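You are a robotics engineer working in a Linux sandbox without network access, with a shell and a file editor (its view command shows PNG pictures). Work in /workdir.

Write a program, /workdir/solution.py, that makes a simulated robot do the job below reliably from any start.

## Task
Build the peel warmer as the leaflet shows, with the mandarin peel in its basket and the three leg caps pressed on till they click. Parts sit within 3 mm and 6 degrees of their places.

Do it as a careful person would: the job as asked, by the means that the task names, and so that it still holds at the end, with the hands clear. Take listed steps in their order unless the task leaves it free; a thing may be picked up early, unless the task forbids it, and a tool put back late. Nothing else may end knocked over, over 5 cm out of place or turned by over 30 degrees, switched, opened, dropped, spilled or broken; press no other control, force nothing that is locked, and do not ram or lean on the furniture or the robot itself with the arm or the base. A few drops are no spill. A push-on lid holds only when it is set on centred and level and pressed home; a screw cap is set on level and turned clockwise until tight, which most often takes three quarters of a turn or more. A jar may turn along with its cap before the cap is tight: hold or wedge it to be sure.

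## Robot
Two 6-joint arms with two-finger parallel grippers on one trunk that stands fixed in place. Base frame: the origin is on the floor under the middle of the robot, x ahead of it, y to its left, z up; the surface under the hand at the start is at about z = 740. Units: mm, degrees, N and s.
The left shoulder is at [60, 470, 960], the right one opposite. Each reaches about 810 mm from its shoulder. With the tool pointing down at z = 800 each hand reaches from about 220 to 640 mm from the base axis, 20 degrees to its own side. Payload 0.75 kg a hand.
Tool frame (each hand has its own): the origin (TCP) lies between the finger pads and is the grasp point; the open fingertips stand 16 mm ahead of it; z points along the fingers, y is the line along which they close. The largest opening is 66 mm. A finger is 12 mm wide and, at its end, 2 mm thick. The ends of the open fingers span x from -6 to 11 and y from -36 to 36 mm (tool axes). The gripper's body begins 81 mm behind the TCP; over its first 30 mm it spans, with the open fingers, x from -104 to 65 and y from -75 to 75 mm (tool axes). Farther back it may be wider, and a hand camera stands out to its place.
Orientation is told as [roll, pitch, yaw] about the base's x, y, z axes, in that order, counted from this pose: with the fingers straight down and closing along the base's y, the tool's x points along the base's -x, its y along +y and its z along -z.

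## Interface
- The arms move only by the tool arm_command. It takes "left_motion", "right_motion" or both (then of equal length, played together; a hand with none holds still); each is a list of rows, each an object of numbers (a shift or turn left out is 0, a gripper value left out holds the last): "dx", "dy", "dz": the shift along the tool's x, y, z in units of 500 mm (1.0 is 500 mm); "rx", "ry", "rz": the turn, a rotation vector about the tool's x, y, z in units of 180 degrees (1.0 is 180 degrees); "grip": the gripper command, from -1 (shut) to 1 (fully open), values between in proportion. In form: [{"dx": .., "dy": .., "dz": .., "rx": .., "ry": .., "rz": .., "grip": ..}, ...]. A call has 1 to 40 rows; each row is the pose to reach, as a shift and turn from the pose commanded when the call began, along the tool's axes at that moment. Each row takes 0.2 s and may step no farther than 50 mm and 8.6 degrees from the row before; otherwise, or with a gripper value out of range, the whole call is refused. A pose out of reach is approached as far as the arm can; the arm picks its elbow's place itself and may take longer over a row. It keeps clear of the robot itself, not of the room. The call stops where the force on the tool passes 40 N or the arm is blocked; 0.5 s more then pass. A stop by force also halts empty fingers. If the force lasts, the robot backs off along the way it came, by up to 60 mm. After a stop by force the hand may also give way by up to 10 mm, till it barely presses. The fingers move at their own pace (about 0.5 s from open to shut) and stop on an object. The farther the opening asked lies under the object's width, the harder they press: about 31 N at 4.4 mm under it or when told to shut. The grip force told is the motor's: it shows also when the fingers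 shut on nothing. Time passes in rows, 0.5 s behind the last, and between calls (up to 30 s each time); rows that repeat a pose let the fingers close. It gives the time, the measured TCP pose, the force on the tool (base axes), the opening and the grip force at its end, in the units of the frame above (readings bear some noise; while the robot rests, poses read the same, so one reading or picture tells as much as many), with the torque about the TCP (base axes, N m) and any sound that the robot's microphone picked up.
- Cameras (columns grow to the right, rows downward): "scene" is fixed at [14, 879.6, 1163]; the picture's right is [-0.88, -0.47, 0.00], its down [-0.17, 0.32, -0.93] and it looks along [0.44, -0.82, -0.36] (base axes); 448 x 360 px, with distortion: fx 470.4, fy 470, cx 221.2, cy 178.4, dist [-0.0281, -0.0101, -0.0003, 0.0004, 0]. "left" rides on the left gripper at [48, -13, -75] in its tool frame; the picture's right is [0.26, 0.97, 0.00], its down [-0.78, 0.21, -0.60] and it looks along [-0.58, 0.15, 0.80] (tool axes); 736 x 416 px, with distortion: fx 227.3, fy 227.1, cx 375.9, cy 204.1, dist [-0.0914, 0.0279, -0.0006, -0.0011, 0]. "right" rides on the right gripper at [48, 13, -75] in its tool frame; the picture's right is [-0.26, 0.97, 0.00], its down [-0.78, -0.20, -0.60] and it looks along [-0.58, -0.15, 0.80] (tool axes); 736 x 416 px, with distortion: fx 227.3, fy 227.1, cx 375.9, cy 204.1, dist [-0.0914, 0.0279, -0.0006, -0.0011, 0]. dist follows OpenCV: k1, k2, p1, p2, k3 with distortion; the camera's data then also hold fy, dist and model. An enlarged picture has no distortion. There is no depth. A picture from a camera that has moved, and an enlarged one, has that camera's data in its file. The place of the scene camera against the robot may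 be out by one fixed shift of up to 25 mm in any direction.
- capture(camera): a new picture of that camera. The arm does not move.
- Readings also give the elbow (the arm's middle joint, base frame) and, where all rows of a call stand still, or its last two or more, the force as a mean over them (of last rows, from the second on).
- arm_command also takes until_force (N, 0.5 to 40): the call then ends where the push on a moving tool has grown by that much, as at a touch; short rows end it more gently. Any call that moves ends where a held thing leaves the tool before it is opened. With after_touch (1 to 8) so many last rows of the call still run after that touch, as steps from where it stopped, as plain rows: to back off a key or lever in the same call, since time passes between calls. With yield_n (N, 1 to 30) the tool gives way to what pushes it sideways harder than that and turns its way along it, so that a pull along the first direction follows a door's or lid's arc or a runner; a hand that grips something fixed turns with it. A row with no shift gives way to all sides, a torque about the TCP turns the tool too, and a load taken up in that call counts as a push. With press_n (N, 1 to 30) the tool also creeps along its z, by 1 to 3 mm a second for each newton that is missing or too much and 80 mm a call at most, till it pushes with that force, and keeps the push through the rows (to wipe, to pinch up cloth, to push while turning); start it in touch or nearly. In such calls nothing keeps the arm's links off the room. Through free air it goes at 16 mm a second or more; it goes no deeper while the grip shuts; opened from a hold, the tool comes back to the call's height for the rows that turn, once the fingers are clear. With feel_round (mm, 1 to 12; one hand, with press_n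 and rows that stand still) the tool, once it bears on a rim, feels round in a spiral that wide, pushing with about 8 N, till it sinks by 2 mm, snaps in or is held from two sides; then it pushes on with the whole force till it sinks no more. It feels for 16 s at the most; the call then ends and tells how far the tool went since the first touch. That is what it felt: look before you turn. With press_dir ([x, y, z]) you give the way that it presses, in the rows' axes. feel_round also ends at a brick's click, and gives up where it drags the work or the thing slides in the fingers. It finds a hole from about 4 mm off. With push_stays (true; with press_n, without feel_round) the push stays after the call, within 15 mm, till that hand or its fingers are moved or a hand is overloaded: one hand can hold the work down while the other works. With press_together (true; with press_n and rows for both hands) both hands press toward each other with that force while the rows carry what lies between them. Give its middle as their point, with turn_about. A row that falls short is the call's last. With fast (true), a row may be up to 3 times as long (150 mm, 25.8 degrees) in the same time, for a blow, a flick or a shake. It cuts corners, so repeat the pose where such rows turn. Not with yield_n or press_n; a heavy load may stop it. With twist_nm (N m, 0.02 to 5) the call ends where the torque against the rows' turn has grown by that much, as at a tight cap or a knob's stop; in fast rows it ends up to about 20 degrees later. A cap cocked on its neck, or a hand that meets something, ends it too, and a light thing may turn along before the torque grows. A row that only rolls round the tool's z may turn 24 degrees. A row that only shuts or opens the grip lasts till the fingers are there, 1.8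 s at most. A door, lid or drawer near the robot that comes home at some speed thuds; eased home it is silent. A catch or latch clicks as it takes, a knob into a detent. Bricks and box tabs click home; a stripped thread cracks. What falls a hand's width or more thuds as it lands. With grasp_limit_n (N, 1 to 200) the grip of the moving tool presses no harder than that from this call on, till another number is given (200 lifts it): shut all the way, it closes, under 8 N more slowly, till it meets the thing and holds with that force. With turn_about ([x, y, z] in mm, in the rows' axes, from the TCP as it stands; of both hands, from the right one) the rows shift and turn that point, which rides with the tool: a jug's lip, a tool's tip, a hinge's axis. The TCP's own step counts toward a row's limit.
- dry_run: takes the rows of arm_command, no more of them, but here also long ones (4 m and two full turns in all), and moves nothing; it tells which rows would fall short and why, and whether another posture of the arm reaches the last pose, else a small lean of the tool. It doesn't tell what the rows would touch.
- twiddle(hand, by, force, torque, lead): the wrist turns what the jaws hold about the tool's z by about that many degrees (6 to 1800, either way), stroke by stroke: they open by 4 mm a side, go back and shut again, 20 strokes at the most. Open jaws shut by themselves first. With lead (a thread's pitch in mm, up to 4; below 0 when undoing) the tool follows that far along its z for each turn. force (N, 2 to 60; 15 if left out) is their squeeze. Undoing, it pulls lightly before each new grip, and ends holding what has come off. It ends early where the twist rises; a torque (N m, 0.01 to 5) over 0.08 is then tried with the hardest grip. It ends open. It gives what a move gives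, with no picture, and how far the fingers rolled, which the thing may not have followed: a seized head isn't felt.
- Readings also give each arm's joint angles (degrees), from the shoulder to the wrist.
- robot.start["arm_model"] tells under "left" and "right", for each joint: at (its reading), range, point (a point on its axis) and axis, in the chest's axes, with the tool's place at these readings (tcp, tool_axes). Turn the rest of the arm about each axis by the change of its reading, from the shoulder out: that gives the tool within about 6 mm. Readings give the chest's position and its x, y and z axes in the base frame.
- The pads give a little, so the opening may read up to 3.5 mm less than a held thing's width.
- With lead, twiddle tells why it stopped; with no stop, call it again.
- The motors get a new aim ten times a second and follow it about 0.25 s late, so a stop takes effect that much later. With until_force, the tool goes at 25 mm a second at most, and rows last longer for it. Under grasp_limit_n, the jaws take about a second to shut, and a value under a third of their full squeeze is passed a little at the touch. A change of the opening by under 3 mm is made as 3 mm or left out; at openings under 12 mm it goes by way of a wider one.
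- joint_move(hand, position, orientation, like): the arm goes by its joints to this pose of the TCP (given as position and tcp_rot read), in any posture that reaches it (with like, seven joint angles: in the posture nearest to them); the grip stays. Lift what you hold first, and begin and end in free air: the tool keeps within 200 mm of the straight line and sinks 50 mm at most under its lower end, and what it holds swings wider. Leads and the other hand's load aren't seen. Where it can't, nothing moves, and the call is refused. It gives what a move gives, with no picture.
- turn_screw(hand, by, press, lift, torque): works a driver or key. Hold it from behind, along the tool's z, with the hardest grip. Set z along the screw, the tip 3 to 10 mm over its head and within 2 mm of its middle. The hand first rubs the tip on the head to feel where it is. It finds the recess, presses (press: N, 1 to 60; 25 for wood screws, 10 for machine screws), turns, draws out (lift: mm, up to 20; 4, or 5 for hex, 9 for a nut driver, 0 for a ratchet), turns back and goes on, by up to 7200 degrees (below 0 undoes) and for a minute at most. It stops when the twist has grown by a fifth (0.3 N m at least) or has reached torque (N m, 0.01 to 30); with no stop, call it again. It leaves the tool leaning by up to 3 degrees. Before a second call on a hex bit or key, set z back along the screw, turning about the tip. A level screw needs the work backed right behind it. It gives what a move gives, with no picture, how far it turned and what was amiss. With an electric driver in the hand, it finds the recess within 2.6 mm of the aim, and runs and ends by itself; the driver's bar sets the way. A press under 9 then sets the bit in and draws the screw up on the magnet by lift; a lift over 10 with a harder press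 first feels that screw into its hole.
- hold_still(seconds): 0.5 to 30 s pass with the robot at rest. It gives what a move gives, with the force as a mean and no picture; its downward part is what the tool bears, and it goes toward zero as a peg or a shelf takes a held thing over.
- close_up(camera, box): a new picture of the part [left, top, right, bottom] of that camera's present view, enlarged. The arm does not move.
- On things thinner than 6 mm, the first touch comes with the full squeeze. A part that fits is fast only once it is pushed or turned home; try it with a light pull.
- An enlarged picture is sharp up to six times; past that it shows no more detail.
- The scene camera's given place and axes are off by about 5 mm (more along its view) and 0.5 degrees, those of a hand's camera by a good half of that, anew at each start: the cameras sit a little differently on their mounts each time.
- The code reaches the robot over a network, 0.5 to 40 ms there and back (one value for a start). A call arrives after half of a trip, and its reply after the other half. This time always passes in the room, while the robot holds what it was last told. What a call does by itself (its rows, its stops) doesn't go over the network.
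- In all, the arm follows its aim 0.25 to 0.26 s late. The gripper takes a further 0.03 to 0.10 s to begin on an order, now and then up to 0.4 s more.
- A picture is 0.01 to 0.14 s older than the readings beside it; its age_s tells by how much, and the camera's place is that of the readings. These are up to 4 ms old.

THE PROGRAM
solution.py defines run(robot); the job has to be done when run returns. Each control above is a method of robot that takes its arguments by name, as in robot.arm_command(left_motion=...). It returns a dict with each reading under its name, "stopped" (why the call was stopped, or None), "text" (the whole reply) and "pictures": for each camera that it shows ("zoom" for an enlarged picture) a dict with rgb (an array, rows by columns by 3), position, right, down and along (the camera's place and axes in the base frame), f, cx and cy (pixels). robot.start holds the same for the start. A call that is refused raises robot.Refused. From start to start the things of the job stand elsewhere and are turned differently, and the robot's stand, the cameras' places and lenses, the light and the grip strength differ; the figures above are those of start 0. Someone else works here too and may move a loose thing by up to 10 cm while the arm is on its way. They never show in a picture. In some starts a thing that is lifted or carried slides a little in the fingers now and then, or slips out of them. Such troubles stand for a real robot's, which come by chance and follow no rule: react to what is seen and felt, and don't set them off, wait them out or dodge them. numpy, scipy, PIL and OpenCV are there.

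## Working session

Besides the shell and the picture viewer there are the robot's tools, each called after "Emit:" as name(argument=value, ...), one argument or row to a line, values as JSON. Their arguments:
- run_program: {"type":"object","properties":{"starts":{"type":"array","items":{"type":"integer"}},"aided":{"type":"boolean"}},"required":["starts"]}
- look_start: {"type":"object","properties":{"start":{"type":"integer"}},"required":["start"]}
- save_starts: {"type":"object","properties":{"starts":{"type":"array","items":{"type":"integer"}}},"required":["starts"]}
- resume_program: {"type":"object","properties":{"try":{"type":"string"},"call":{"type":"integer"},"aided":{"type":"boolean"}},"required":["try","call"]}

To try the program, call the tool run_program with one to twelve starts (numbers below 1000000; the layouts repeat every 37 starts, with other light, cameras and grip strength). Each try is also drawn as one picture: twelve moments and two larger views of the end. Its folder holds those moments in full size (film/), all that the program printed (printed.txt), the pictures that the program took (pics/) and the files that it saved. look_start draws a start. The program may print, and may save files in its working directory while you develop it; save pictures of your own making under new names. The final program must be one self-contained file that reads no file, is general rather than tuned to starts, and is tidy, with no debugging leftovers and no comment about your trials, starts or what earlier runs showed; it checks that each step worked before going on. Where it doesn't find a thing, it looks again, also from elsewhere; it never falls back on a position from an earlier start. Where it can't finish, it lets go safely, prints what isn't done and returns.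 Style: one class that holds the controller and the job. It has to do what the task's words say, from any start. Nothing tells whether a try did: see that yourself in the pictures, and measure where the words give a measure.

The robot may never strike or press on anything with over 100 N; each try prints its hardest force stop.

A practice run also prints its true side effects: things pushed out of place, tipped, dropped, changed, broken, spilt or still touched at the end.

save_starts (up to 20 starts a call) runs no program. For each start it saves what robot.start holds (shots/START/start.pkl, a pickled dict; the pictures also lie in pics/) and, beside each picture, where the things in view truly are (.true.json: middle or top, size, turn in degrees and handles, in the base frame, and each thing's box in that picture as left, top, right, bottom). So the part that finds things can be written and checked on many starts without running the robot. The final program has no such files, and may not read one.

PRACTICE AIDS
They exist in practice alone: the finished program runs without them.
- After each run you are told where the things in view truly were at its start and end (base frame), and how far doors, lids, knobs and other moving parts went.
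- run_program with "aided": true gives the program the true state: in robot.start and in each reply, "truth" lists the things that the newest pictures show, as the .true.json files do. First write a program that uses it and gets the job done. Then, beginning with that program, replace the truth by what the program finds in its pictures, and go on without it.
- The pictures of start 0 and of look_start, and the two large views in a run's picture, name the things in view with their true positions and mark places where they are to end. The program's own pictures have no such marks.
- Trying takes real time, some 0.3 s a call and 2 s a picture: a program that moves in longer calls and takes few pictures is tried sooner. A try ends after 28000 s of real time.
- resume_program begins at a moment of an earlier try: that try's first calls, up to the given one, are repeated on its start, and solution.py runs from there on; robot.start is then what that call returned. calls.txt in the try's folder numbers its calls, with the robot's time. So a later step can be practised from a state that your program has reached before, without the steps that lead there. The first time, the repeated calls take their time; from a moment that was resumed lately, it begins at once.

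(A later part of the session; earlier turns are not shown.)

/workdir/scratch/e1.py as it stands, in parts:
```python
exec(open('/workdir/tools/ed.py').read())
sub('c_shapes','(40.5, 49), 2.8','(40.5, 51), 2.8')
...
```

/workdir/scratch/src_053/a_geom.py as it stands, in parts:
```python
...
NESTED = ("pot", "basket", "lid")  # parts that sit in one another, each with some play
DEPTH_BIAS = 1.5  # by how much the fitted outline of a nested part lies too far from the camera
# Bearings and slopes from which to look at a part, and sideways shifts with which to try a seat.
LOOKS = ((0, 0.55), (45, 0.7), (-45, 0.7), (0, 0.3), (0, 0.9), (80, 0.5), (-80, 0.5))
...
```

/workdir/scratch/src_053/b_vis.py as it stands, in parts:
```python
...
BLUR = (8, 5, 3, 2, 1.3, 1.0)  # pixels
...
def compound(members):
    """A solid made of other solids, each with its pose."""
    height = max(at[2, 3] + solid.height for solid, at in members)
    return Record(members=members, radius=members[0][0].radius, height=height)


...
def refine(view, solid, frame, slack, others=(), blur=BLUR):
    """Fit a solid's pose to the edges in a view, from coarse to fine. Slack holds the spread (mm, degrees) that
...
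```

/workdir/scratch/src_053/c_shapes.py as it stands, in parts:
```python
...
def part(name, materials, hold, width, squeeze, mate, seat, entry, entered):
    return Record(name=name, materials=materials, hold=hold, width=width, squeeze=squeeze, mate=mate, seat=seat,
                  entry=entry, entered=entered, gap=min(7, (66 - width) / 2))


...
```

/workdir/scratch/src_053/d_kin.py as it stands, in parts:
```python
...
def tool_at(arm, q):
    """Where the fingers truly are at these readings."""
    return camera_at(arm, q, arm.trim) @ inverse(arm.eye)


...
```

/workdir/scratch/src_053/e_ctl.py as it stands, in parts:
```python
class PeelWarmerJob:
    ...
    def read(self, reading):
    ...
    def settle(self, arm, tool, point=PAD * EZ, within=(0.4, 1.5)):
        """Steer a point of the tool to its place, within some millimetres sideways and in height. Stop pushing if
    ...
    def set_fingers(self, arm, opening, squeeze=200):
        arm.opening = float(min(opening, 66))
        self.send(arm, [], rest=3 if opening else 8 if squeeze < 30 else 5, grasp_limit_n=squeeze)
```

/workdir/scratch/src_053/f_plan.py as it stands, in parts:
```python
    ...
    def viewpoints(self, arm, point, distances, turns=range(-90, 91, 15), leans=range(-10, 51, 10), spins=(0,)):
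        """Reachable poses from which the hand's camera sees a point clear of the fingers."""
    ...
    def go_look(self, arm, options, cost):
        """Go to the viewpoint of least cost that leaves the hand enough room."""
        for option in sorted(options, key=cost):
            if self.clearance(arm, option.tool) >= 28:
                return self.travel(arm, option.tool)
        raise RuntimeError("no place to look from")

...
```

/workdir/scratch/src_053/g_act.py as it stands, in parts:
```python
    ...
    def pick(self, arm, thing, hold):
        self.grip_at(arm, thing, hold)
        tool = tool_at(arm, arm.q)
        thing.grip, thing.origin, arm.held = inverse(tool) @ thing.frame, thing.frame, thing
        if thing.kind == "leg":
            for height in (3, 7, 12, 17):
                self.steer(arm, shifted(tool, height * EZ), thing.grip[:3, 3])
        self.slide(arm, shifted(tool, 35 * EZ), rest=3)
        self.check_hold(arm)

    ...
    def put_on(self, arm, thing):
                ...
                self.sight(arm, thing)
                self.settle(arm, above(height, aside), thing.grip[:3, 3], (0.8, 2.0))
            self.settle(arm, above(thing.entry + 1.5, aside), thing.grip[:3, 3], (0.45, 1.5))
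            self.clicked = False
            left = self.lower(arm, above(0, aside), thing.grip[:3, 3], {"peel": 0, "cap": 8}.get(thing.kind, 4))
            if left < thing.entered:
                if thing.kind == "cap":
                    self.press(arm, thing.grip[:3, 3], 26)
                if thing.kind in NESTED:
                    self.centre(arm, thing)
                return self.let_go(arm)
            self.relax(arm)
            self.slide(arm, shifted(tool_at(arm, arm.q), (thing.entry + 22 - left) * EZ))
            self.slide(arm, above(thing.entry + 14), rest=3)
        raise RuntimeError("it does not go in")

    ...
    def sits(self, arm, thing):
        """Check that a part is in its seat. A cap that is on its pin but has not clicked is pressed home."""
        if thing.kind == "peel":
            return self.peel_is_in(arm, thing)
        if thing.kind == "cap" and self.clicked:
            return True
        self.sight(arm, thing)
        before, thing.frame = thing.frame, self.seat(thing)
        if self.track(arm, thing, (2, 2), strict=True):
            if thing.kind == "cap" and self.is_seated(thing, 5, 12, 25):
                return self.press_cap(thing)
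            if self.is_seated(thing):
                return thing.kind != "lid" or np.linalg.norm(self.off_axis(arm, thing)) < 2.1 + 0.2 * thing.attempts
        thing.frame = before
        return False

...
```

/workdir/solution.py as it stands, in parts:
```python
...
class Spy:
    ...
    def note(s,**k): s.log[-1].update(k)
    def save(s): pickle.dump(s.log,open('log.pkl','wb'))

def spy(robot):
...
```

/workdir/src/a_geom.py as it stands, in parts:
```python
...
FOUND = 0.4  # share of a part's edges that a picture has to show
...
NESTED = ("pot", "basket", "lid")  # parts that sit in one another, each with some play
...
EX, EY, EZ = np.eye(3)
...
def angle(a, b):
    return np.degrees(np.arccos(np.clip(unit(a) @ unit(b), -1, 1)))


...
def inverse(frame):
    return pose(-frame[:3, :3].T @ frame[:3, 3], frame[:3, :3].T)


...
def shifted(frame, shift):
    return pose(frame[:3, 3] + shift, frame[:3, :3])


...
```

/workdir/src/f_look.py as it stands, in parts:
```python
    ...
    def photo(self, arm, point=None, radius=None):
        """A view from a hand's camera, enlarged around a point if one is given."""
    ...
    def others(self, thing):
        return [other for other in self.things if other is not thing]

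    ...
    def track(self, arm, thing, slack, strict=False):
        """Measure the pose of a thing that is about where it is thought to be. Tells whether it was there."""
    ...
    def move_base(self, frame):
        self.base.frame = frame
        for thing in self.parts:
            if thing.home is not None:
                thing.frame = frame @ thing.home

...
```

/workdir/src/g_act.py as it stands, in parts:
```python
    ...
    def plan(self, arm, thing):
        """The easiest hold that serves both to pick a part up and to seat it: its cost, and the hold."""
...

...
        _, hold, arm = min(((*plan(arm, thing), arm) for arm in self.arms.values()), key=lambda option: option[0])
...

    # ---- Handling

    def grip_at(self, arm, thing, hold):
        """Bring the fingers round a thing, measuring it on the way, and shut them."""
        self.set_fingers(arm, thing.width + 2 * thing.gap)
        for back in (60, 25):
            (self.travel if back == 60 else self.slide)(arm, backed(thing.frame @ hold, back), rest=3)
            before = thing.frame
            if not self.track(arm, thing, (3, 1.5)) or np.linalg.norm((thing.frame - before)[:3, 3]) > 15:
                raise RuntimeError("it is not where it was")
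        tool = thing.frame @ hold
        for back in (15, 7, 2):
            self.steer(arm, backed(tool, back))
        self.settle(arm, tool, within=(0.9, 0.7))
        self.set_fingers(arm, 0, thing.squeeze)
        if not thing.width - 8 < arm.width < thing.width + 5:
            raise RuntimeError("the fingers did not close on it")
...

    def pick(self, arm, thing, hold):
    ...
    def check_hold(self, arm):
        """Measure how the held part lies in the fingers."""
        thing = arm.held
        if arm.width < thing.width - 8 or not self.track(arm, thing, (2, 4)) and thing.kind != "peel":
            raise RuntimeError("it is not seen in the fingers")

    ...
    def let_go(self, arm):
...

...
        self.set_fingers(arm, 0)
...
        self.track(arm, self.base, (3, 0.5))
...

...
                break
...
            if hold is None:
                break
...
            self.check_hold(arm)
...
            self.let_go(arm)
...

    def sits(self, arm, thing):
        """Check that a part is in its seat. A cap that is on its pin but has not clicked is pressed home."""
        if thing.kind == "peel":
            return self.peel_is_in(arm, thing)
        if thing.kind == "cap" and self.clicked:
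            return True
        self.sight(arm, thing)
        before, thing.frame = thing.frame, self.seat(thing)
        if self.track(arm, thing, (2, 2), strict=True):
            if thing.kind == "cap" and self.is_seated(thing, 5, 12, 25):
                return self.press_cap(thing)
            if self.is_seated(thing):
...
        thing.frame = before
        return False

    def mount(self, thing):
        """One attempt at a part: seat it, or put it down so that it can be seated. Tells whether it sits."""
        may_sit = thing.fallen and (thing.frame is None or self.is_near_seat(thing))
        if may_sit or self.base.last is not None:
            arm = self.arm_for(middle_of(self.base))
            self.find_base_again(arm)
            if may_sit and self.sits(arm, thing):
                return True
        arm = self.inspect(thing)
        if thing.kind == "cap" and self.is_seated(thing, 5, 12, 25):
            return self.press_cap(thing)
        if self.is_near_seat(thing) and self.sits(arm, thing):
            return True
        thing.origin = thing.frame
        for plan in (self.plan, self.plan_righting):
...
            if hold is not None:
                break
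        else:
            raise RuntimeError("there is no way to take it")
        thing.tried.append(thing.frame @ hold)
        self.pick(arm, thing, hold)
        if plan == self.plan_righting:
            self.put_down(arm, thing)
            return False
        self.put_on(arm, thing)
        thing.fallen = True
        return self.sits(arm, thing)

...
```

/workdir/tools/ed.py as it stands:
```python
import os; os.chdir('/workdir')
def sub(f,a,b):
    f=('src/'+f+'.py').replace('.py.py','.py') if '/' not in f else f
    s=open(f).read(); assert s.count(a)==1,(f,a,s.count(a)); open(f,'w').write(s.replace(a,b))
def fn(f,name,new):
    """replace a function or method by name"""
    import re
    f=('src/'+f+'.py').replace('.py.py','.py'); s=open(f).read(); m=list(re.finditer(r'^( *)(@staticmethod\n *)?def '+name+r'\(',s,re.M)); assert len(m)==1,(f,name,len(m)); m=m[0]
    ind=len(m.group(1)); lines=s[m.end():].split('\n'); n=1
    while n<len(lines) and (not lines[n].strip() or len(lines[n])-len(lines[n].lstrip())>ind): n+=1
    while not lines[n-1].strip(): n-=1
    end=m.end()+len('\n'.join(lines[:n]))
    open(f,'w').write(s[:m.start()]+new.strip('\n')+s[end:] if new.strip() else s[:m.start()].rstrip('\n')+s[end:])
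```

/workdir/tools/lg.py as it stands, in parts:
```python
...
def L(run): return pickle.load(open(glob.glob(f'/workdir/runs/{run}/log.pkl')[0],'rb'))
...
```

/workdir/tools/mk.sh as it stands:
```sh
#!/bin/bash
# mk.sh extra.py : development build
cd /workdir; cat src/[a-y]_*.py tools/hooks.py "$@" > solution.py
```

```bash
cd /workdir && diff -r src scratch/src_053 && echo same && cat > scratch/ed_lid.py <<'EOF'
exec(open('/workdir/tools/ed.py').read())
sub('a_geom','DEPTH_BIAS = 1.5  # by how much the fitted outline of a nested part lies too far from the camera\n','')
fn('g_act','off_axis','')
fn('g_act','centre','')
sub('g_act','''                if thing.kind in NESTED:
                    self.centre(arm, thing)
''','')
sub('g_act','''            raise RuntimeError("the fingers did not close on it")
''','''            raise RuntimeError("the fingers did not close on it")
        thing.grip, thing.origin, arm.held = inverse(tool_at(arm, arm.q)) @ thing.frame, thing.frame, thing
''')
sub('g_act','''        thing.grip, thing.origin, arm.held = inverse(tool) @ thing.frame, thing.frame, thing
''','')
sub('g_act','''    # ---- Handling
''','''    def best_hold(self, plan, thing):
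        """The arm for which a plan comes out best, and its hold, if it has one."""
        _, hold, arm = min(((*plan(arm, thing), arm) for arm in self.arms.values()), key=lambda option: option[0])
        return arm, hold

    # ---- Handling
''')
sub('g_act','''            _, hold, arm = min(((*plan(arm, thing), arm) for arm in self.arms.values()), key=lambda option: option[0])
            if hold is not None:''','''            arm, hold = self.best_hold(plan, thing)
            if hold is not None:''')
sub('g_act','''    def sits(self, arm, thing):
''','''    def off_axis(self, arm, lid):
        """Measure from above how far the lid is off the axis of the base and its legs. Gives the level shift."""
        self.set_fingers(arm, 0)
        options = self.viewpoints(arm, lid.frame[:3, 3], (170, 200, 240), leans=range(-30, 51, 10))
        self.go_look(arm, options, lambda o: o.strain + angle(o.sight, -EZ) / (3 + lid.attempts))
        self.track(arm, self.base, (3, 0.5))
        lid.frame = self.seat(lid)
        view = self.photo(arm, lid.frame[:3, 3], 85)
        firm = compound([(part.solid, part.home) for part in self.parts
                         if part.home is not None and part.kind not in (*NESTED, "peel")])
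        nested = [part for part in self.parts if part.kind in NESTED]
        tripod = refine(view, firm, self.base.frame, (3, 0.5), nested, (14,) + BLUR)
        self.move_base(tripod.frame)
        seat = self.seat(lid)
        fit = refine(view, lid.solid, seat, (2, 2), self.others(lid), (14,) + BLUR)
        if min(tripod.found, fit.found) < 0.75 * FOUND:
            raise RuntimeError("it is not seen well from above")
        miss, sight = (fit.frame - seat)[:3, 3], (fit.frame - view.frame)[:3, 3]
        lid.frame = shifted(seat, miss - sight * miss[2] / sight[2])
        return (lid.frame - seat)[:3, 3]

    def centre(self, arm, lid):
        """Where the plays of ring, pot, basket and lid have added up, take the lid by its knob and shift it toward
        the base's axis; the others follow. Tells whether it has ended near enough."""
        aside = self.off_axis(arm, lid)
        for limit in (1.4, 1.7, 2.0):
            if np.linalg.norm(aside) < limit:
                break
            arm, hold = self.best_hold(self.plan, lid)
            if hold is None:
                break
            self.grip_at(arm, lid, hold)
            self.check_hold(arm)
            shift = (lid.origin[:3, 3] - aside - lid.frame[:3, 3]) * [1, 1, 0]
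            self.settle(arm, shifted(tool_at(arm, arm.q), shift), lid.grip[:3, 3], (0.5, 2.0))
            self.let_go(arm)
            aside = self.off_axis(arm, lid)
        return np.linalg.norm(aside) < 2.3

    def sits(self, arm, thing):
''')
sub('g_act','''                return thing.kind != "lid" or np.linalg.norm(self.off_axis(arm, thing)) < 2.1 + 0.2 * thing.attempts
''','''                return thing.kind != "lid" or self.centre(arm, thing)
''')
EOF
python3 scratch/ed_lid.py && diff -r scratch/src_053 src; grep -n "def compound" -A14 src/b_vis.py; grep -n "^def part" src/*.py; grep -n "\bpart\b in\|for part " src/*.py
```

```text
same
diff -r scratch/src_053/a_geom.py src/a_geom.py
28d27
< DEPTH_BIAS = 1.5  # by how much the fitted outline of a nested part lies too far from the camera
diff -r scratch/src_053/g_act.py src/g_act.py
112a113,117
>     def best_hold(self, plan, thing):
>         """The arm for which a plan comes out best, and its hold, if it has one."""
>         _, hold, arm = min(((*plan(arm, thing), arm) for arm in self.arms.values()), key=lambda option: option[0])
>         return arm, hold
> 
129a135
>         thing.grip, thing.origin, arm.held = inverse(tool_at(arm, arm.q)) @ thing.frame, thing.frame, thing
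134d139
<         thing.grip, thing.origin, arm.held = inverse(tool) @ thing.frame, thing.frame, thing
164,181d168
<     def off_axis(self, arm, thing):
<         """The level shift from the axis of the base and its legs to a nested part that has just been measured."""
<         nested = [other for other in self.things if other.kind in NESTED]
<         firm = compound([(other.solid, other.home) for other in self.parts
<                          if other.home is not None and other.kind not in (*NESTED, "peel")])
<         view = self.close_look(arm, self.assembly)
<         fit = refine(view, firm, self.base.frame, (3, 0.5), nested, (14,) + BLUR)
<         place = apply(fit.frame if fit.found > FOUND else self.base.frame, thing.seat * EZ)
<         return (thing.frame[:3, 3] - DEPTH_BIAS * unit(middle_of(thing) - view.frame[:3, 3]) - place) * [1, 1, 0]
< 
<     def centre(self, arm, thing):
<         """Shift a nested part through its play toward the base's axis, so that the plays do not add up."""
<         self.relax(arm)
<         self.sight(arm, thing)
<         if self.track(arm, thing, (2, 4)):
<             aside = self.off_axis(arm, thing)
<             self.settle(arm, shifted(tool_at(arm, arm.q), -aside), thing.grip[:3, 3], (1.0, 2.0))
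< 
256,257d242
<                 if thing.kind in NESTED:
<                     self.centre(arm, thing)
318a304,342
>     def off_axis(self, arm, lid):
>         """Measure from above how far the lid is off the axis of the base and its legs. Gives the level shift."""
>         self.set_fingers(arm, 0)
>         options = self.viewpoints(arm, lid.frame[:3, 3], (170, 200, 240), leans=range(-30, 51, 10))
>         self.go_look(arm, options, lambda o: o.strain + angle(o.sight, -EZ) / (3 + lid.attempts))
>         self.track(arm, self.base, (3, 0.5))
>         lid.frame = self.seat(lid)
>         view = self.photo(arm, lid.frame[:3, 3], 85)
>         firm = compound([(part.solid, part.home) for part in self.parts
>                          if part.home is not None and part.kind not in (*NESTED, "peel")])
>         nested = [part for part in self.parts if part.kind in NESTED]
>         tripod = refine(view, firm, self.base.frame, (3, 0.5), nested, (14,) + BLUR)
>         self.move_base(tripod.frame)
>         seat = self.seat(lid)
>         fit = refine(view, lid.solid, seat, (2, 2), self.others(lid), (14,) + BLUR)
>         if min(tripod.found, fit.found) < 0.75 * FOUND:
>             raise RuntimeError("it is not seen well from above")
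>         miss, sight = (fit.frame - seat)[:3, 3], (fit.frame - view.frame)[:3, 3]
>         lid.frame = shifted(seat, miss - sight * miss[2] / sight[2])
>         return (lid.frame - seat)[:3, 3]
> 
>     def centre(self, arm, lid):
>         """Where the plays of ring, pot, basket and lid have added up, take the lid by its knob and shift it toward
>         the base's axis; the others follow. Tells whether it has ended near enough."""
>         aside = self.off_axis(arm, lid)
>         for limit in (1.4, 1.7, 2.0):
>             if np.linalg.norm(aside) < limit:
>                 break
>             arm, hold = self.best_hold(self.plan, lid)
>             if hold is None:
>                 break
>             self.grip_at(arm, lid, hold)
>             self.check_hold(arm)
>             shift = (lid.origin[:3, 3] - aside - lid.frame[:3, 3]) * [1, 1, 0]
>             self.settle(arm, shifted(tool_at(arm, arm.q), shift), lid.grip[:3, 3], (0.5, 2.0))
>             self.let_go(arm)
>             aside = self.off_axis(arm, lid)
>         return np.linalg.norm(aside) < 2.3
> 
331c355
<                 return thing.kind != "lid" or np.linalg.norm(self.off_axis(arm, thing)) < 2.1 + 0.2 * thing.attempts
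---
>                 return thing.kind != "lid" or self.centre(arm, thing)
350c374
<             _, hold, arm = min(((*plan(arm, thing), arm) for arm in self.arms.values()), key=lambda option: option[0])
---
>             arm, hold = self.best_hold(plan, thing)
30:def compound(members):
31-    """A solid made of other solids, each with its pose."""
32-    height = max(at[2, 3] + solid.height for solid, at in members)
33-    return Record(members=members, radius=members[0][0].radius, height=height)
34-
35-
36-def ball_radius(solid):
37-    """The radius of a ball that holds a solid."""
38-    return np.hypot(solid.radius, solid.height / 2)
39-
40-
41-def skin(faces, count=40):
42-    """Points spread evenly over the top and the sides of a solid."""
43-    ox, oy, r0, z0, r1, z1 = faces[faces[:, 7] > -0.5].T[:6]
44-    area = np.r_[0, np.cumsum(np.hypot(r1 - r0, z1 - z0) * (r0 + r1))]
src/c_shapes.py:35:def part(name, materials, hold, width, squeeze, mate, seat, entry, entered):
src/g_act.py:312:        firm = compound([(part.solid, part.home) for part in self.parts
src/g_act.py:314:        nested = [part for part in self.parts if part.kind in NESTED]
```

```bash
cd /workdir && python3 - <<'EOF'
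exec(open('/workdir/tools/ed.py').read())
sub('g_act','''        firm = compound([(part.solid, part.home) for part in self.parts
                         if part.home is not None and part.kind not in (*NESTED, "peel")])
        nested = [part for part in self.parts if part.kind in NESTED]
''','''        firm = compound([(thing.solid, thing.home) for thing in self.parts
                         if thing.home is not None and thing.kind not in (*NESTED, "peel")])
        nested = [thing for thing in self.parts if thing.kind in NESTED]
''')
EOF
cat > scratch/x12.py <<'EOF'

FITS=[]
_ref2=refine
def refine(*a,**k):
    f=_ref2(*a,**k); FITS.append(f.found); del FITS[:-2]; return f
def run(robot):
    r,j=spy(robot); j.setbacks=(RuntimeError,)
    oa=j.off_axis
    def off(arm,thing):
        o=oa(arm,thing); r.note(off=(thing.kind,o,list(FITS)))
        T={}
        for d in r.log:
            tr=d.get('truth') or []
            for t in (tr['things'] if isinstance(tr,dict) else tr): T[t['name']]=np.array(t['centre'])
        tru={n:np.round((T[n]-T['peel warmer base'])[:2],1).tolist() for n in('copper pot','steeping basket','copper lid') if n in T}
        print('off',arm.hand,np.round(o[:2],1),np.round(FITS,2),tru); return o
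    j.off_axis=off
    try: j.run()
    finally:
        for d in r.log:
            if d['tag'] not in NESTED+('peel',): d['pictures']={}
        r.save(); print('cpu',round(time.process_time()))
EOF
python3 tools/final.py scratch/solution_055.py && bash tools/mk.sh scratch/x12.py && python3 -c "import ast;ast.parse(open('/workdir/solution.py').read())" && df -h /workdir | tail -1 && ls runs | tail -3
```

```text
1943 lines
/dev/vda        252G  6.7G   75G   9% /
054_start80
054_start83
054_start98
```

Emit:
run_program(
  starts=[74,77,98,75,78,83],
  aided=true,
)

```text
start 74: the program ran to its end; ended at 1030 s after 920 calls; force stops 0; side effects: none; picture: runs/055_start74/film.png
truly, at the start (base frame, mm): peel warmer base middle [476.0, 67.0, 755.0], turned -89.0 degrees; tealight holder middle [297.0, 232.0, 754.0], turned 115.0 degrees; tealight middle [298.0, 316.0, 756.0], turned 105.0 degrees; glass chimney middle [344.0, 449.0, 774.0], turned 126.0 degrees; brass leg middle [415.0, 215.0, 807.0], turned -90.0 degrees; brass leg middle [480.0, 215.0, 807.0], turned -90.0 degrees; brass leg middle [545.0, 215.0, 807.0], turned -90.0 degrees; pot ring middle [489.0, 375.0, 759.0], turned -90.0 degrees; copper pot middle [510.0, -108.0, 776.0], turned -90.0 degrees; steeping basket middle [565.0, -232.0, 772.0], turned 107.0 degrees; mandarin peel middle [404.0, -107.0, 758.0], turned 103.0 degrees; copper lid middle [447.0, -229.0, 764.0], turned -87.0 degrees; leg cap middle [361.0, -260.0, 757.0], turned 146.0 degrees; leg cap middle [440.0, -305.0, 757.0], turned 78.0 degrees; leg cap middle [317.0, -156.0, 757.0], turned -54.0 degrees; peel warmer parts board middle [435.0, 330.0, 753.0], turned -90.0 degrees
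truly, at the end (base frame, mm): peel warmer base middle [476.0, 67.0, 755.0], turned -89.0 degrees; tealight holder middle [476.0, 67.0, 758.0], turned -126.0 degrees; tealight middle [476.0, 68.0, 767.0], turned 177.0 degrees; glass chimney middle [476.0, 67.0, 778.0], turned 30.0 degrees; brass leg middle [538.0, 68.0, 811.0], turned -125.0 degrees; brass leg middle [446.0, 12.0, 812.0], turned -100.0 degrees; brass leg middle [444.0, 120.0, 811.0], turned -115.0 degrees; pot ring middle [472.0, 59.0, 856.0], turned 151.0 degrees; copper pot middle [477.0, 67.0, 850.0], turned -3.0 degrees; steeping basket middle [478.0, 67.0, 867.0], turned 61.0 degrees; copper lid middle [478.0, 67.0, 898.0], turned -158.0 degrees; leg cap middle [444.0, 120.0, 869.0], turned -99.0 degrees; leg cap middle [446.0, 12.0, 869.0], turned 44.0 degrees; leg cap middle [538.0, 68.0, 869.0], turned 7.0 degrees; peel warmer parts board middle [435.0, 330.0, 753.0], turned -90.0 degrees; peel warmer parts board middle [435.0, -200.0, 744.0], turned -90.0 degrees
glass chimney: it is not where it was
off right [ 0.9 -0.1] [0.54 0.61] {'copper pot': [1.0, 0.0], 'steeping basket': [2.0, 0.0], 'copper lid': [2.0, 0.0]}
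The peel warmer is built.
cpu 114

start 77: the program ran to its end; ended at 1029 s after 960 calls; force stops 0; side effects: none; picture: runs/055_start77/film.png
truly, at the start (base frame, mm): peel warmer base middle [454.0, 60.0, 755.0], turned -86.0 degrees; tealight holder middle [330.0, 307.0, 752.0], turned -4.0 degrees; tealight middle [433.0, 289.0, 756.0], turned -81.0 degrees; glass chimney middle [380.0, 214.0, 774.0], turned -16.0 degrees; brass leg middle [465.0, 215.0, 807.0], turned -90.0 degrees; brass leg middle [530.0, 215.0, 807.0], turned -90.0 degrees; brass leg middle [595.0, 215.0, 807.0], turned -90.0 degrees; pot ring middle [539.0, 375.0, 759.0], turned -90.0 degrees; copper pot middle [557.0, -125.0, 776.0], turned -92.0 degrees; steeping basket middle [570.0, -305.0, 772.0], turned -102.0 degrees; mandarin peel middle [529.0, -215.0, 758.0], turned -152.0 degrees; copper lid middle [452.0, -194.0, 764.0], turned -92.0 degrees; leg cap middle [442.0, -312.0, 757.0], turned -95.0 degrees; leg cap middle [425.0, -103.0, 757.0], turned -122.0 degrees; leg cap middle [343.0, -240.0, 757.0], turned -34.0 degrees; peel warmer parts board middle [480.0, -215.0, 744.0], turned -92.0 degrees
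truly, at the end (base frame, mm): peel warmer base middle [454.0, 60.0, 755.0], turned -86.0 degrees; tealight holder middle [454.0, 60.0, 758.0], turned 29.0 degrees; tealight middle [454.0, 60.0, 767.0], turned -17.0 degrees; glass chimney middle [454.0, 60.0, 778.0], turned -120.0 degrees; brass leg middle [516.0, 64.0, 811.0], turned -109.0 degrees; brass leg middle [427.0, 4.0, 812.0], turned -119.0 degrees; brass leg middle [419.0, 111.0, 812.0], turned -109.0 degrees; pot ring middle [464.0, 61.0, 856.0], turned -86.0 degrees; copper pot middle [455.0, 61.0, 850.0], turned -102.0 degrees; steeping basket middle [454.0, 60.0, 867.0], turned -143.0 degrees; copper lid middle [454.0, 59.0, 898.0], turned -160.0 degrees; leg cap middle [427.0, 4.0, 869.0], turned -140.0 degrees; leg cap middle [419.0, 112.0, 869.0], turned -57.0 degrees; leg cap middle [516.0, 64.0, 869.0], turned -102.0 degrees; peel warmer parts board middle [485.0, 330.0, 753.0], turned -90.0 degrees; peel warmer parts board middle [480.0, -215.0, 744.0], turned -92.0 degrees
off right [-0.2 -0.7] [0.57 0.53] {'copper pot': [1.0, 1.0], 'steeping basket': [0.0, 0.0], 'copper lid': [0.0, -1.0]}
The peel warmer is built.
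cpu 128

start 98: the program ran to its end; ended at 1088 s after 974 calls; force stops 0; side effects: none; picture: runs/055_start98/film.png
truly, at the start (base frame, mm): peel warmer base middle [471.0, 60.0, 755.0], turned -96.0 degrees; tealight holder middle [304.0, 177.0, 754.0], turned -143.0 degrees; tealight middle [356.0, 303.0, 756.0], turned -15.0 degrees; glass chimney middle [306.0, 438.0, 774.0], turned -81.0 degrees; brass leg middle [415.0, 215.0, 807.0], turned -90.0 degrees; brass leg middle [480.0, 215.0, 807.0], turned -90.0 degrees; brass leg middle [545.0, 215.0, 807.0], turned -90.0 degrees; pot ring middle [489.0, 375.0, 759.0], turned -90.0 degrees; copper pot middle [512.0, -110.0, 776.0], turned -89.0 degrees; steeping basket middle [533.0, -317.0, 772.0], turned 28.0 degrees; mandarin peel middle [321.0, -130.0, 758.0], turned -48.0 degrees; copper lid middle [410.0, -184.0, 764.0], turned -89.0 degrees; leg cap middle [348.0, -323.0, 757.0], turned -64.0 degrees; leg cap middle [423.0, -73.0, 757.0], turned 52.0 degrees; leg cap middle [335.0, -62.0, 757.0], turned 135.0 degrees; peel warmer parts board middle [438.0, -204.0, 744.0], turned -89.0 degrees
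truly, at the end (base frame, mm): peel warmer base middle [471.0, 60.0, 755.0], turned -96.0 degrees; tealight holder middle [471.0, 59.0, 758.0], turned -90.0 degrees; tealight middle [471.0, 60.0, 767.0], turned 26.0 degrees; glass chimney middle [471.0, 60.0, 778.0], turned -36.0 degrees; brass leg middle [532.0, 53.0, 811.0], turned 167.0 degrees; brass leg middle [434.0, 9.0, 812.0], turned -118.0 degrees; brass leg middle [445.0, 116.0, 811.0], turned -107.0 degrees; pot ring middle [480.0, 58.0, 856.0], turned -96.0 degrees; copper pot middle [470.0, 60.0, 850.0], turned -10.0 degrees; steeping basket middle [469.0, 59.0, 866.0], turned -39.0 degrees; copper lid middle [468.0, 59.0, 897.0], turned 12.0 degrees; leg cap middle [445.0, 116.0, 869.0], turned 61.0 degrees; leg cap middle [434.0, 9.0, 869.0], turned 81.0 degrees; leg cap middle [532.0, 53.0, 869.0], turned 151.0 degrees; peel warmer parts board middle [435.0, 330.0, 753.0], turned -90.0 degrees; peel warmer parts board middle [438.0, -204.0, 744.0], turned -89.0 degrees
off right [1.5 1.8] [0.53 0.53] {'copper pot': [-1.0, 0.0], 'steeping basket': [-1.0, 0.0], 'copper lid': [-1.0, 1.0]}
off left [-1.3 -0.1] [0.56 0.64] {'copper pot': [-1.0, 0.0], 'steeping basket': [-2.0, -1.0], 'copper lid': [-3.0, -1.0]}
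The peel warmer is built.
cpu 124

start 75: the program ran to its end; ended at 1053 s after 928 calls; force stops 0; side effects: none; picture: runs/055_start75/film.png
truly, at the start (base frame, mm): peel warmer base middle [500.0, 65.0, 755.0], turned -92.0 degrees; tealight holder middle [402.0, 246.0, 754.0], turned -130.0 degrees; tealight middle [346.0, 474.0, 756.0], turned 111.0 degrees; glass chimney middle [389.0, 342.0, 774.0], turned 27.0 degrees; brass leg middle [465.0, 226.0, 807.0], turned -88.0 degrees; brass leg middle [530.0, 228.0, 807.0], turned -88.0 degrees; brass leg middle [595.0, 230.0, 807.0], turned -88.0 degrees; pot ring middle [535.0, 388.0, 759.0], turned -88.0 degrees; copper pot middle [560.0, -108.0, 776.0], turned -90.0 degrees; steeping basket middle [558.0, -311.0, 772.0], turned -70.0 degrees; mandarin peel middle [340.0, -348.0, 755.0], turned -71.0 degrees; copper lid middle [457.0, -180.0, 764.0], turned -90.0 degrees; leg cap middle [428.0, -332.0, 757.0], turned -65.0 degrees; leg cap middle [458.0, -266.0, 757.0], turned -91.0 degrees; leg cap middle [554.0, -200.0, 757.0], turned -166.0 degrees; peel warmer parts board middle [485.0, -200.0, 744.0], turned -90.0 degrees
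truly, at the end (base frame, mm): peel warmer base middle [500.0, 65.0, 755.0], turned -92.0 degrees; tealight holder middle [501.0, 65.0, 758.0], turned -120.0 degrees; tealight middle [501.0, 64.0, 767.0], turned -22.0 degrees; glass chimney middle [501.0, 65.0, 778.0], turned 74.0 degrees; brass leg middle [562.0, 64.0, 811.0], turned 174.0 degrees; brass leg middle [468.0, 12.0, 812.0], turned -113.0 degrees; brass leg middle [471.0, 120.0, 811.0], turned -101.0 degrees; pot ring middle [495.0, 57.0, 856.0], turned 148.0 degrees; copper pot middle [501.0, 65.0, 850.0], turned -117.0 degrees; steeping basket middle [501.0, 66.0, 866.0], turned 44.0 degrees; copper lid middle [501.0, 66.0, 897.0], turned 18.0 degrees; leg cap middle [562.0, 64.0, 869.0], turned -119.0 degrees; leg cap middle [471.0, 120.0, 869.0], turned -9.0 degrees; leg cap middle [468.0, 12.0, 869.0], turned -107.0 degrees; peel warmer parts board middle [481.0, 342.0, 753.0], turned -88.0 degrees; peel warmer parts board middle [485.0, -200.0, 744.0], turned -90.0 degrees
pot ring: stopped in row 6 (left hand): the held thing left the tool; the commanded pose is now the measured one
steeping basket: stopped in row 5 (right hand): the held thing left the tool; the commanded pose is now the measured one
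off right [0.4 0.4] [0.57 0.58] {'copper pot': [1.0, 0.0], 'steeping basket': [1.0, 1.0], 'copper lid': [1.0, 1.0]}
The peel warmer is built.
cpu 125

start 78: the program ran to its end; ended at 995 s after 859 calls; force stops 0; side effects: none; picture: runs/055_start78/film.png
truly, at the start (base frame, mm): peel warmer base middle [535.0, 15.0, 755.0], turned -90.0 degrees; tealight holder middle [333.0, 160.0, 752.0], turned 123.0 degrees; tealight middle [395.0, 410.0, 756.0], turned -6.0 degrees; glass chimney middle [410.0, 258.0, 774.0], turned 87.0 degrees; brass leg middle [465.0, 177.0, 807.0], turned -87.0 degrees; brass leg middle [530.0, 180.0, 807.0], turned -87.0 degrees; brass leg middle [595.0, 184.0, 807.0], turned -87.0 degrees; pot ring middle [532.0, 341.0, 759.0], turned -87.0 degrees; copper pot middle [578.0, -224.0, 776.0], turned 88.0 degrees; steeping basket middle [557.0, -366.0, 772.0], turned 77.0 degrees; mandarin peel middle [383.0, -394.0, 758.0], turned 147.0 degrees; copper lid middle [367.0, -126.0, 764.0], turned -78.0 degrees; leg cap middle [446.0, -88.0, 749.0], turned -90.0 degrees; leg cap middle [432.0, -334.0, 757.0], turned -52.0 degrees; leg cap middle [362.0, -204.0, 757.0], turned 68.0 degrees; peel warmer parts board middle [476.0, -270.0, 744.0], turned -93.0 degrees
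truly, at the end (base frame, mm): peel warmer base middle [535.0, 15.0, 755.0], turned -90.0 degrees; tealight holder middle [535.0, 15.0, 758.0], turned -118.0 degrees; tealight middle [534.0, 16.0, 767.0], turned 42.0 degrees; glass chimney middle [535.0, 14.0, 778.0], turned 159.0 degrees; brass leg middle [597.0, 15.0, 811.0], turned -174.0 degrees; brass leg middle [504.0, -39.0, 811.0], turned -170.0 degrees; brass leg middle [504.0, 69.0, 812.0], turned -102.0 degrees; pot ring middle [530.0, 7.0, 856.0], turned 150.0 degrees; copper pot middle [535.0, 15.0, 850.0], turned -175.0 degrees; steeping basket middle [535.0, 15.0, 866.0], turned -177.0 degrees; copper lid middle [536.0, 14.0, 897.0], turned -77.0 degrees; leg cap middle [504.0, -39.0, 869.0], turned -30.0 degrees; leg cap middle [504.0, 69.0, 869.0], turned 56.0 degrees; leg cap middle [597.0, 15.0, 869.0], turned -5.0 degrees; peel warmer parts board middle [480.0, 293.0, 753.0], turned -87.0 degrees; peel warmer parts board middle [477.0, -270.0, 744.0], turned -93.0 degrees
off left [-1.6 -0.2] [0.53 0.57] {'copper pot': [-1.0, 1.0], 'steeping basket': [-2.0, 0.0], 'copper lid': [-2.0, 0.0]}
off left [ 1.4 -0.7] [0.57 0.54] {'copper pot': [0.0, 0.0], 'steeping basket': [0.0, 0.0], 'copper lid': [1.0, -1.0]}
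The peel warmer is built.
cpu 111

start 83: the program ran to its end; ended at 1127 s after 1029 calls; force stops 0; side effects: none; picture: runs/055_start83/film.png
truly, at the start (base frame, mm): peel warmer base middle [476.0, 12.0, 755.0], turned -83.0 degrees; tealight holder middle [309.0, 120.0, 753.0], turned 37.0 degrees; tealight middle [293.0, 241.0, 756.0], turned 93.0 degrees; glass chimney middle [303.0, 359.0, 774.0], turned -30.0 degrees; brass leg middle [415.0, 165.0, 807.0], turned -90.0 degrees; brass leg middle [480.0, 165.0, 807.0], turned -90.0 degrees; brass leg middle [545.0, 165.0, 807.0], turned -90.0 degrees; pot ring middle [489.0, 325.0, 759.0], turned -90.0 degrees; copper pot middle [510.0, -158.0, 776.0], turned -90.0 degrees; steeping basket middle [570.0, -323.0, 772.0], turned 13.0 degrees; mandarin peel middle [282.0, -190.0, 755.0], turned 44.0 degrees; copper lid middle [373.0, -164.0, 764.0], turned 98.0 degrees; leg cap middle [361.0, -371.0, 757.0], turned 171.0 degrees; leg cap middle [492.0, -344.0, 757.0], turned -22.0 degrees; leg cap middle [455.0, -284.0, 757.0], turned 15.0 degrees; peel warmer parts board middle [435.0, -250.0, 744.0], turned -90.0 degrees
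truly, at the end (base frame, mm): peel warmer base middle [476.0, 12.0, 755.0], turned -83.0 degrees; tealight holder middle [475.0, 12.0, 758.0], turned 100.0 degrees; tealight middle [476.0, 12.0, 767.0], turned -175.0 degrees; glass chimney middle [476.0, 11.0, 778.0], turned 27.0 degrees; brass leg middle [537.0, 19.0, 812.0], turned 173.0 degrees; brass leg middle [451.0, -46.0, 812.0], turned 159.0 degrees; brass leg middle [438.0, 61.0, 811.0], turned -105.0 degrees; pot ring middle [485.0, 12.0, 856.0], turned -83.0 degrees; copper pot middle [475.0, 12.0, 850.0], turned -107.0 degrees; steeping basket middle [474.0, 11.0, 867.0], turned 138.0 degrees; copper lid middle [475.0, 11.0, 898.0], turned -171.0 degrees; leg cap middle [537.0, 19.0, 869.0], turned -70.0 degrees; leg cap middle [451.0, -46.0, 869.0], turned 11.0 degrees; leg cap middle [438.0, 61.0, 870.0], turned 88.0 degrees; peel warmer parts board middle [435.0, 280.0, 753.0], turned -90.0 degrees; peel warmer parts board middle [435.0, -250.0, 744.0], turned -90.0 degrees
off right [0.5 1.5] [0.57 0.59] {'copper pot': [-1.0, 0.0], 'steeping basket': [-2.0, 0.0], 'copper lid': [-1.0, 1.0]}
off right [0.9 0.4] [0.56 0.62] {'copper pot': [-1.0, 0.0], 'steeping basket': [-2.0, -1.0], 'copper lid': [-1.0, -1.0]}
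The peel warmer is built.
cpu 122
```

```bash
cd /workdir && cat tools/lg.py | head -60; python3 - <<'EOF'
exec(open('/workdir/tools/lg.py').read())
log=L('055_start98')
for i,d in enumerate(log):
    if 'off' in d:
        print(i,d['call'],d['off'],d['h']); tr=d['truth']
        for t in (tr['things'] if isinstance(tr,dict) else tr): print('  ',t)
        break
EOF
```

```text
exec(open('/workdir/tools/dev.py').read())
def L(run): return pickle.load(open(glob.glob(f'/workdir/runs/{run}/log.pkl')[0],'rb'))
def f1(a): return '['+' '.join(f'{x:.1f}' for x in np.ravel(a))+']'
def show(log,tag=None,lo=0,hi=10**9,only=None):
    for i,d in enumerate(log):
        if not lo<=i<=hi or (tag and not d['tag'].startswith(tag)): continue
        st='/'.join(d['stack'][-3:])
        if only and only not in '/'.join(d['stack']): continue
        s=f"{i} {d.get('time',0):.0f} {d['call'][:5]} {st}"
        h=d.get('h')
        if 'steer' in d: s+=f" miss{f1(d['steer'][0])} tz{d['steer'][1][2]:.1f} F{f1(d[h+'_ft_force'])}"+(f" push{d['steer'][2]}" if d['steer'][2] else '')
        elif 'track' in d:
            k,ok,fr,gr,fo,co,he=d['track']; s+=f" {k} {ok} {f1(fr[:3,3])} ax{f1(np.degrees(fr[:2,2]))} f{fo:.2f} n{co:.0f}"+(f" grip{f1(gr[:3,3])} gax{f1(np.degrees(gr[:3,2]))}" if he else '')
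        elif 'rec' in d:
            k,m,r=d['rec']; s+=f" rec {k} "+(f"{f1(r[0][:3,3])} tilt{tilt_of(r[0]):.0f} f{r[1]:.2f}" if r else 'None')
        elif 'aim' in d: s+=f" at{f1(apply(d['tool'],PAD*EZ))} w{d[h+'_gripper_width']:.1f} F{f1(d[h+'_ft_force'])}"
        if d.get('stopped'): s+=' STOP '+d['stopped'][:60]
        if d.get('heard'): s+=' HEARD '+str(d['heard'])
        if d.get('say'): s+=' SAY '+str(d['say'])
        print(s)
def over(d,scale=1,all=False,gam=.7):
    v=vw(d); v.rgb=(255*(v.rgb/255)**gam).astype(np.uint8)
    if 'op' in d: v.fingers=finger_hulls(d['tool'],d['op'])
    items=[]
    if 'track' in d: items.append((compound([(SHAPES[k],h) for k,h in d['asm']]) if d['track'][0]=='base' and 'asm' in d else SHAPES[d['track'][0]],d['track'][2]))
    if 'rec' in d and d['rec'][2]: items.append((SHAPES[d['rec'][0]],d['rec'][2][0]))
    if all or not items: items+=[(SHAPES[k],T,(255,0,255)) for k,T in d['things'] if T is not None]
    return draw(v,items,scale)
def pics(log,idx,out='scratch/o.png',cols=2,scale=1,all=False,gam=.7):
    ims=[]
    for i in idx:
        im=over(log[i],scale,all,gam); cv2.putText(im,str(i),(5,20),0,.6,(255,255,255),2); ims.append(im)
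    mont(ims,'/workdir/'+out,cols)
def joints(log,idx):
    for i in idx:
        d=log[i]
        if 'aims' not in d: continue
        D=np.degrees; a0=d['aims'][0]; g=lambda a:' '.join(f'{x:5.2f}' for x in D(a)[1:5])
        print(i,'da',g(d['aim']-a0),'|dq',g(d['q']-d['q0']),'|e',g(d['aim']-d['q']), f1(d['steer'][0]) if 'steer' in d else '')

def job(log,i=-1):
    ns={}; exec(''.join(open(f).read() for f in sorted(glob.glob('/workdir/src/[a-y]_*.py'))),globals())
    d=[d for d in log if 'snap' in d][i]; j=object.__new__(PeelWarmerJob); j.__dict__.update(pickle.loads(d['snap'])); return j
945 close_up ('lid', array([1.47, 1.75, 0.  ]), [np.float64(0.5272277881000611), np.float64(0.5336324853665781)]) right
   {'name': 'peel warmer base', 'centre': [471.0, 60.0, 755.0], 'size': [160.0, 160.0, 30.0], 'yaw': -96.0, 'tilt': 0, 'foot_top_z': [740.0, 770.0]}
   {'name': 'tealight holder', 'centre': [471.0, 59.0, 758.0], 'size': [48.0, 47.0, 12.0], 'yaw': -90.0, 'tilt': 0, 'foot_top_z': [752.0, 764.0]}
   {'name': 'tealight', 'centre': [471.0, 60.0, 767.0], 'size': [38.0, 38.0, 16.0], 'yaw': 26.0, 'tilt': 0, 'foot_top_z': [759.0, 775.0]}
   {'name': 'glass chimney', 'centre': [471.0, 60.0, 778.0], 'size': [58.0, 58.0, 52.0], 'yaw': -36.0, 'tilt': 0, 'foot_top_z': [752.0, 804.0]}
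   {'name': 'brass leg', 'centre': [532.0, 53.0, 811.0], 'size': [15.0, 15.0, 119.0], 'yaw': 167.0, 'tilt': 0, 'foot_top_z': [752.0, 871.0]}
   {'name': 'brass leg', 'centre': [434.0, 9.0, 812.0], 'size': [15.0, 15.0, 119.0], 'yaw': -118.0, 'tilt': 0, 'foot_top_z': [752.0, 871.0]}
   {'name': 'brass leg', 'centre': [445.0, 116.0, 812.0], 'size': [15.0, 15.0, 119.0], 'yaw': -107.0, 'tilt': 0, 'foot_top_z': [752.0, 871.0]}
   {'name': 'pot ring', 'centre': [480.0, 58.0, 856.0], 'size': [129.0, 126.0, 8.0], 'yaw': -96.0, 'tilt': 0, 'foot_top_z': [852.0, 860.0]}
   {'name': 'copper pot', 'centre': [470.0, 60.0, 850.0], 'size': [100.0, 98.0, 56.0], 'yaw': -10.0, 'tilt': 0, 'foot_top_z': [822.0, 878.0]}
   {'name': 'steeping basket', 'centre': [470.0, 60.0, 867.0], 'size': [86.0, 86.0, 49.0], 'yaw': -39.0, 'tilt': 0, 'foot_top_z': [842.0, 891.0]}
   {'name': 'mandarin peel', 'centre': [470.0, 60.0, 855.0], 'size': [36.0, 36.0, 20.0], 'yaw': -34.0, 'tilt': 0, 'foot_top_z': [845.0, 865.0]}
   {'name': 'copper lid', 'centre': [470.0, 61.0, 898.0], 'size': [79.0, 79.0, 33.0], 'yaw': 12.0, 'tilt': 0, 'foot_top_z': [881.0, 914.0]}
   {'name': 'leg cap', 'centre': [445.0, 117.0, 869.0], 'size': [18.0, 18.0, 18.0], 'yaw': 61.0, 'tilt': 0, 'foot_top_z': [860.0, 878.0]}
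   {'name': 'leg cap', 'centre': [434.0, 9.0, 869.0], 'size': [18.0, 18.0, 18.0], 'yaw': 81.0, 'tilt': 0, 'foot_top_z': [860.0, 878.0]}
   {'name': 'leg cap', 'centre': [532.0, 53.0, 869.0], 'size': [18.0, 18.0, 18.0], 'yaw': 151.0, 'tilt': 0, 'foot_top_z': [860.0, 878.0]}
   {'name': 'peel warmer leaflet', 'centre': [700.0, 65.0, 873.0], 'size': [420.0, 193.0, 265.0], 'yaw': -90.0, 'tilt': 0, 'foot_top_z': [740.0, 1005.0]}
```

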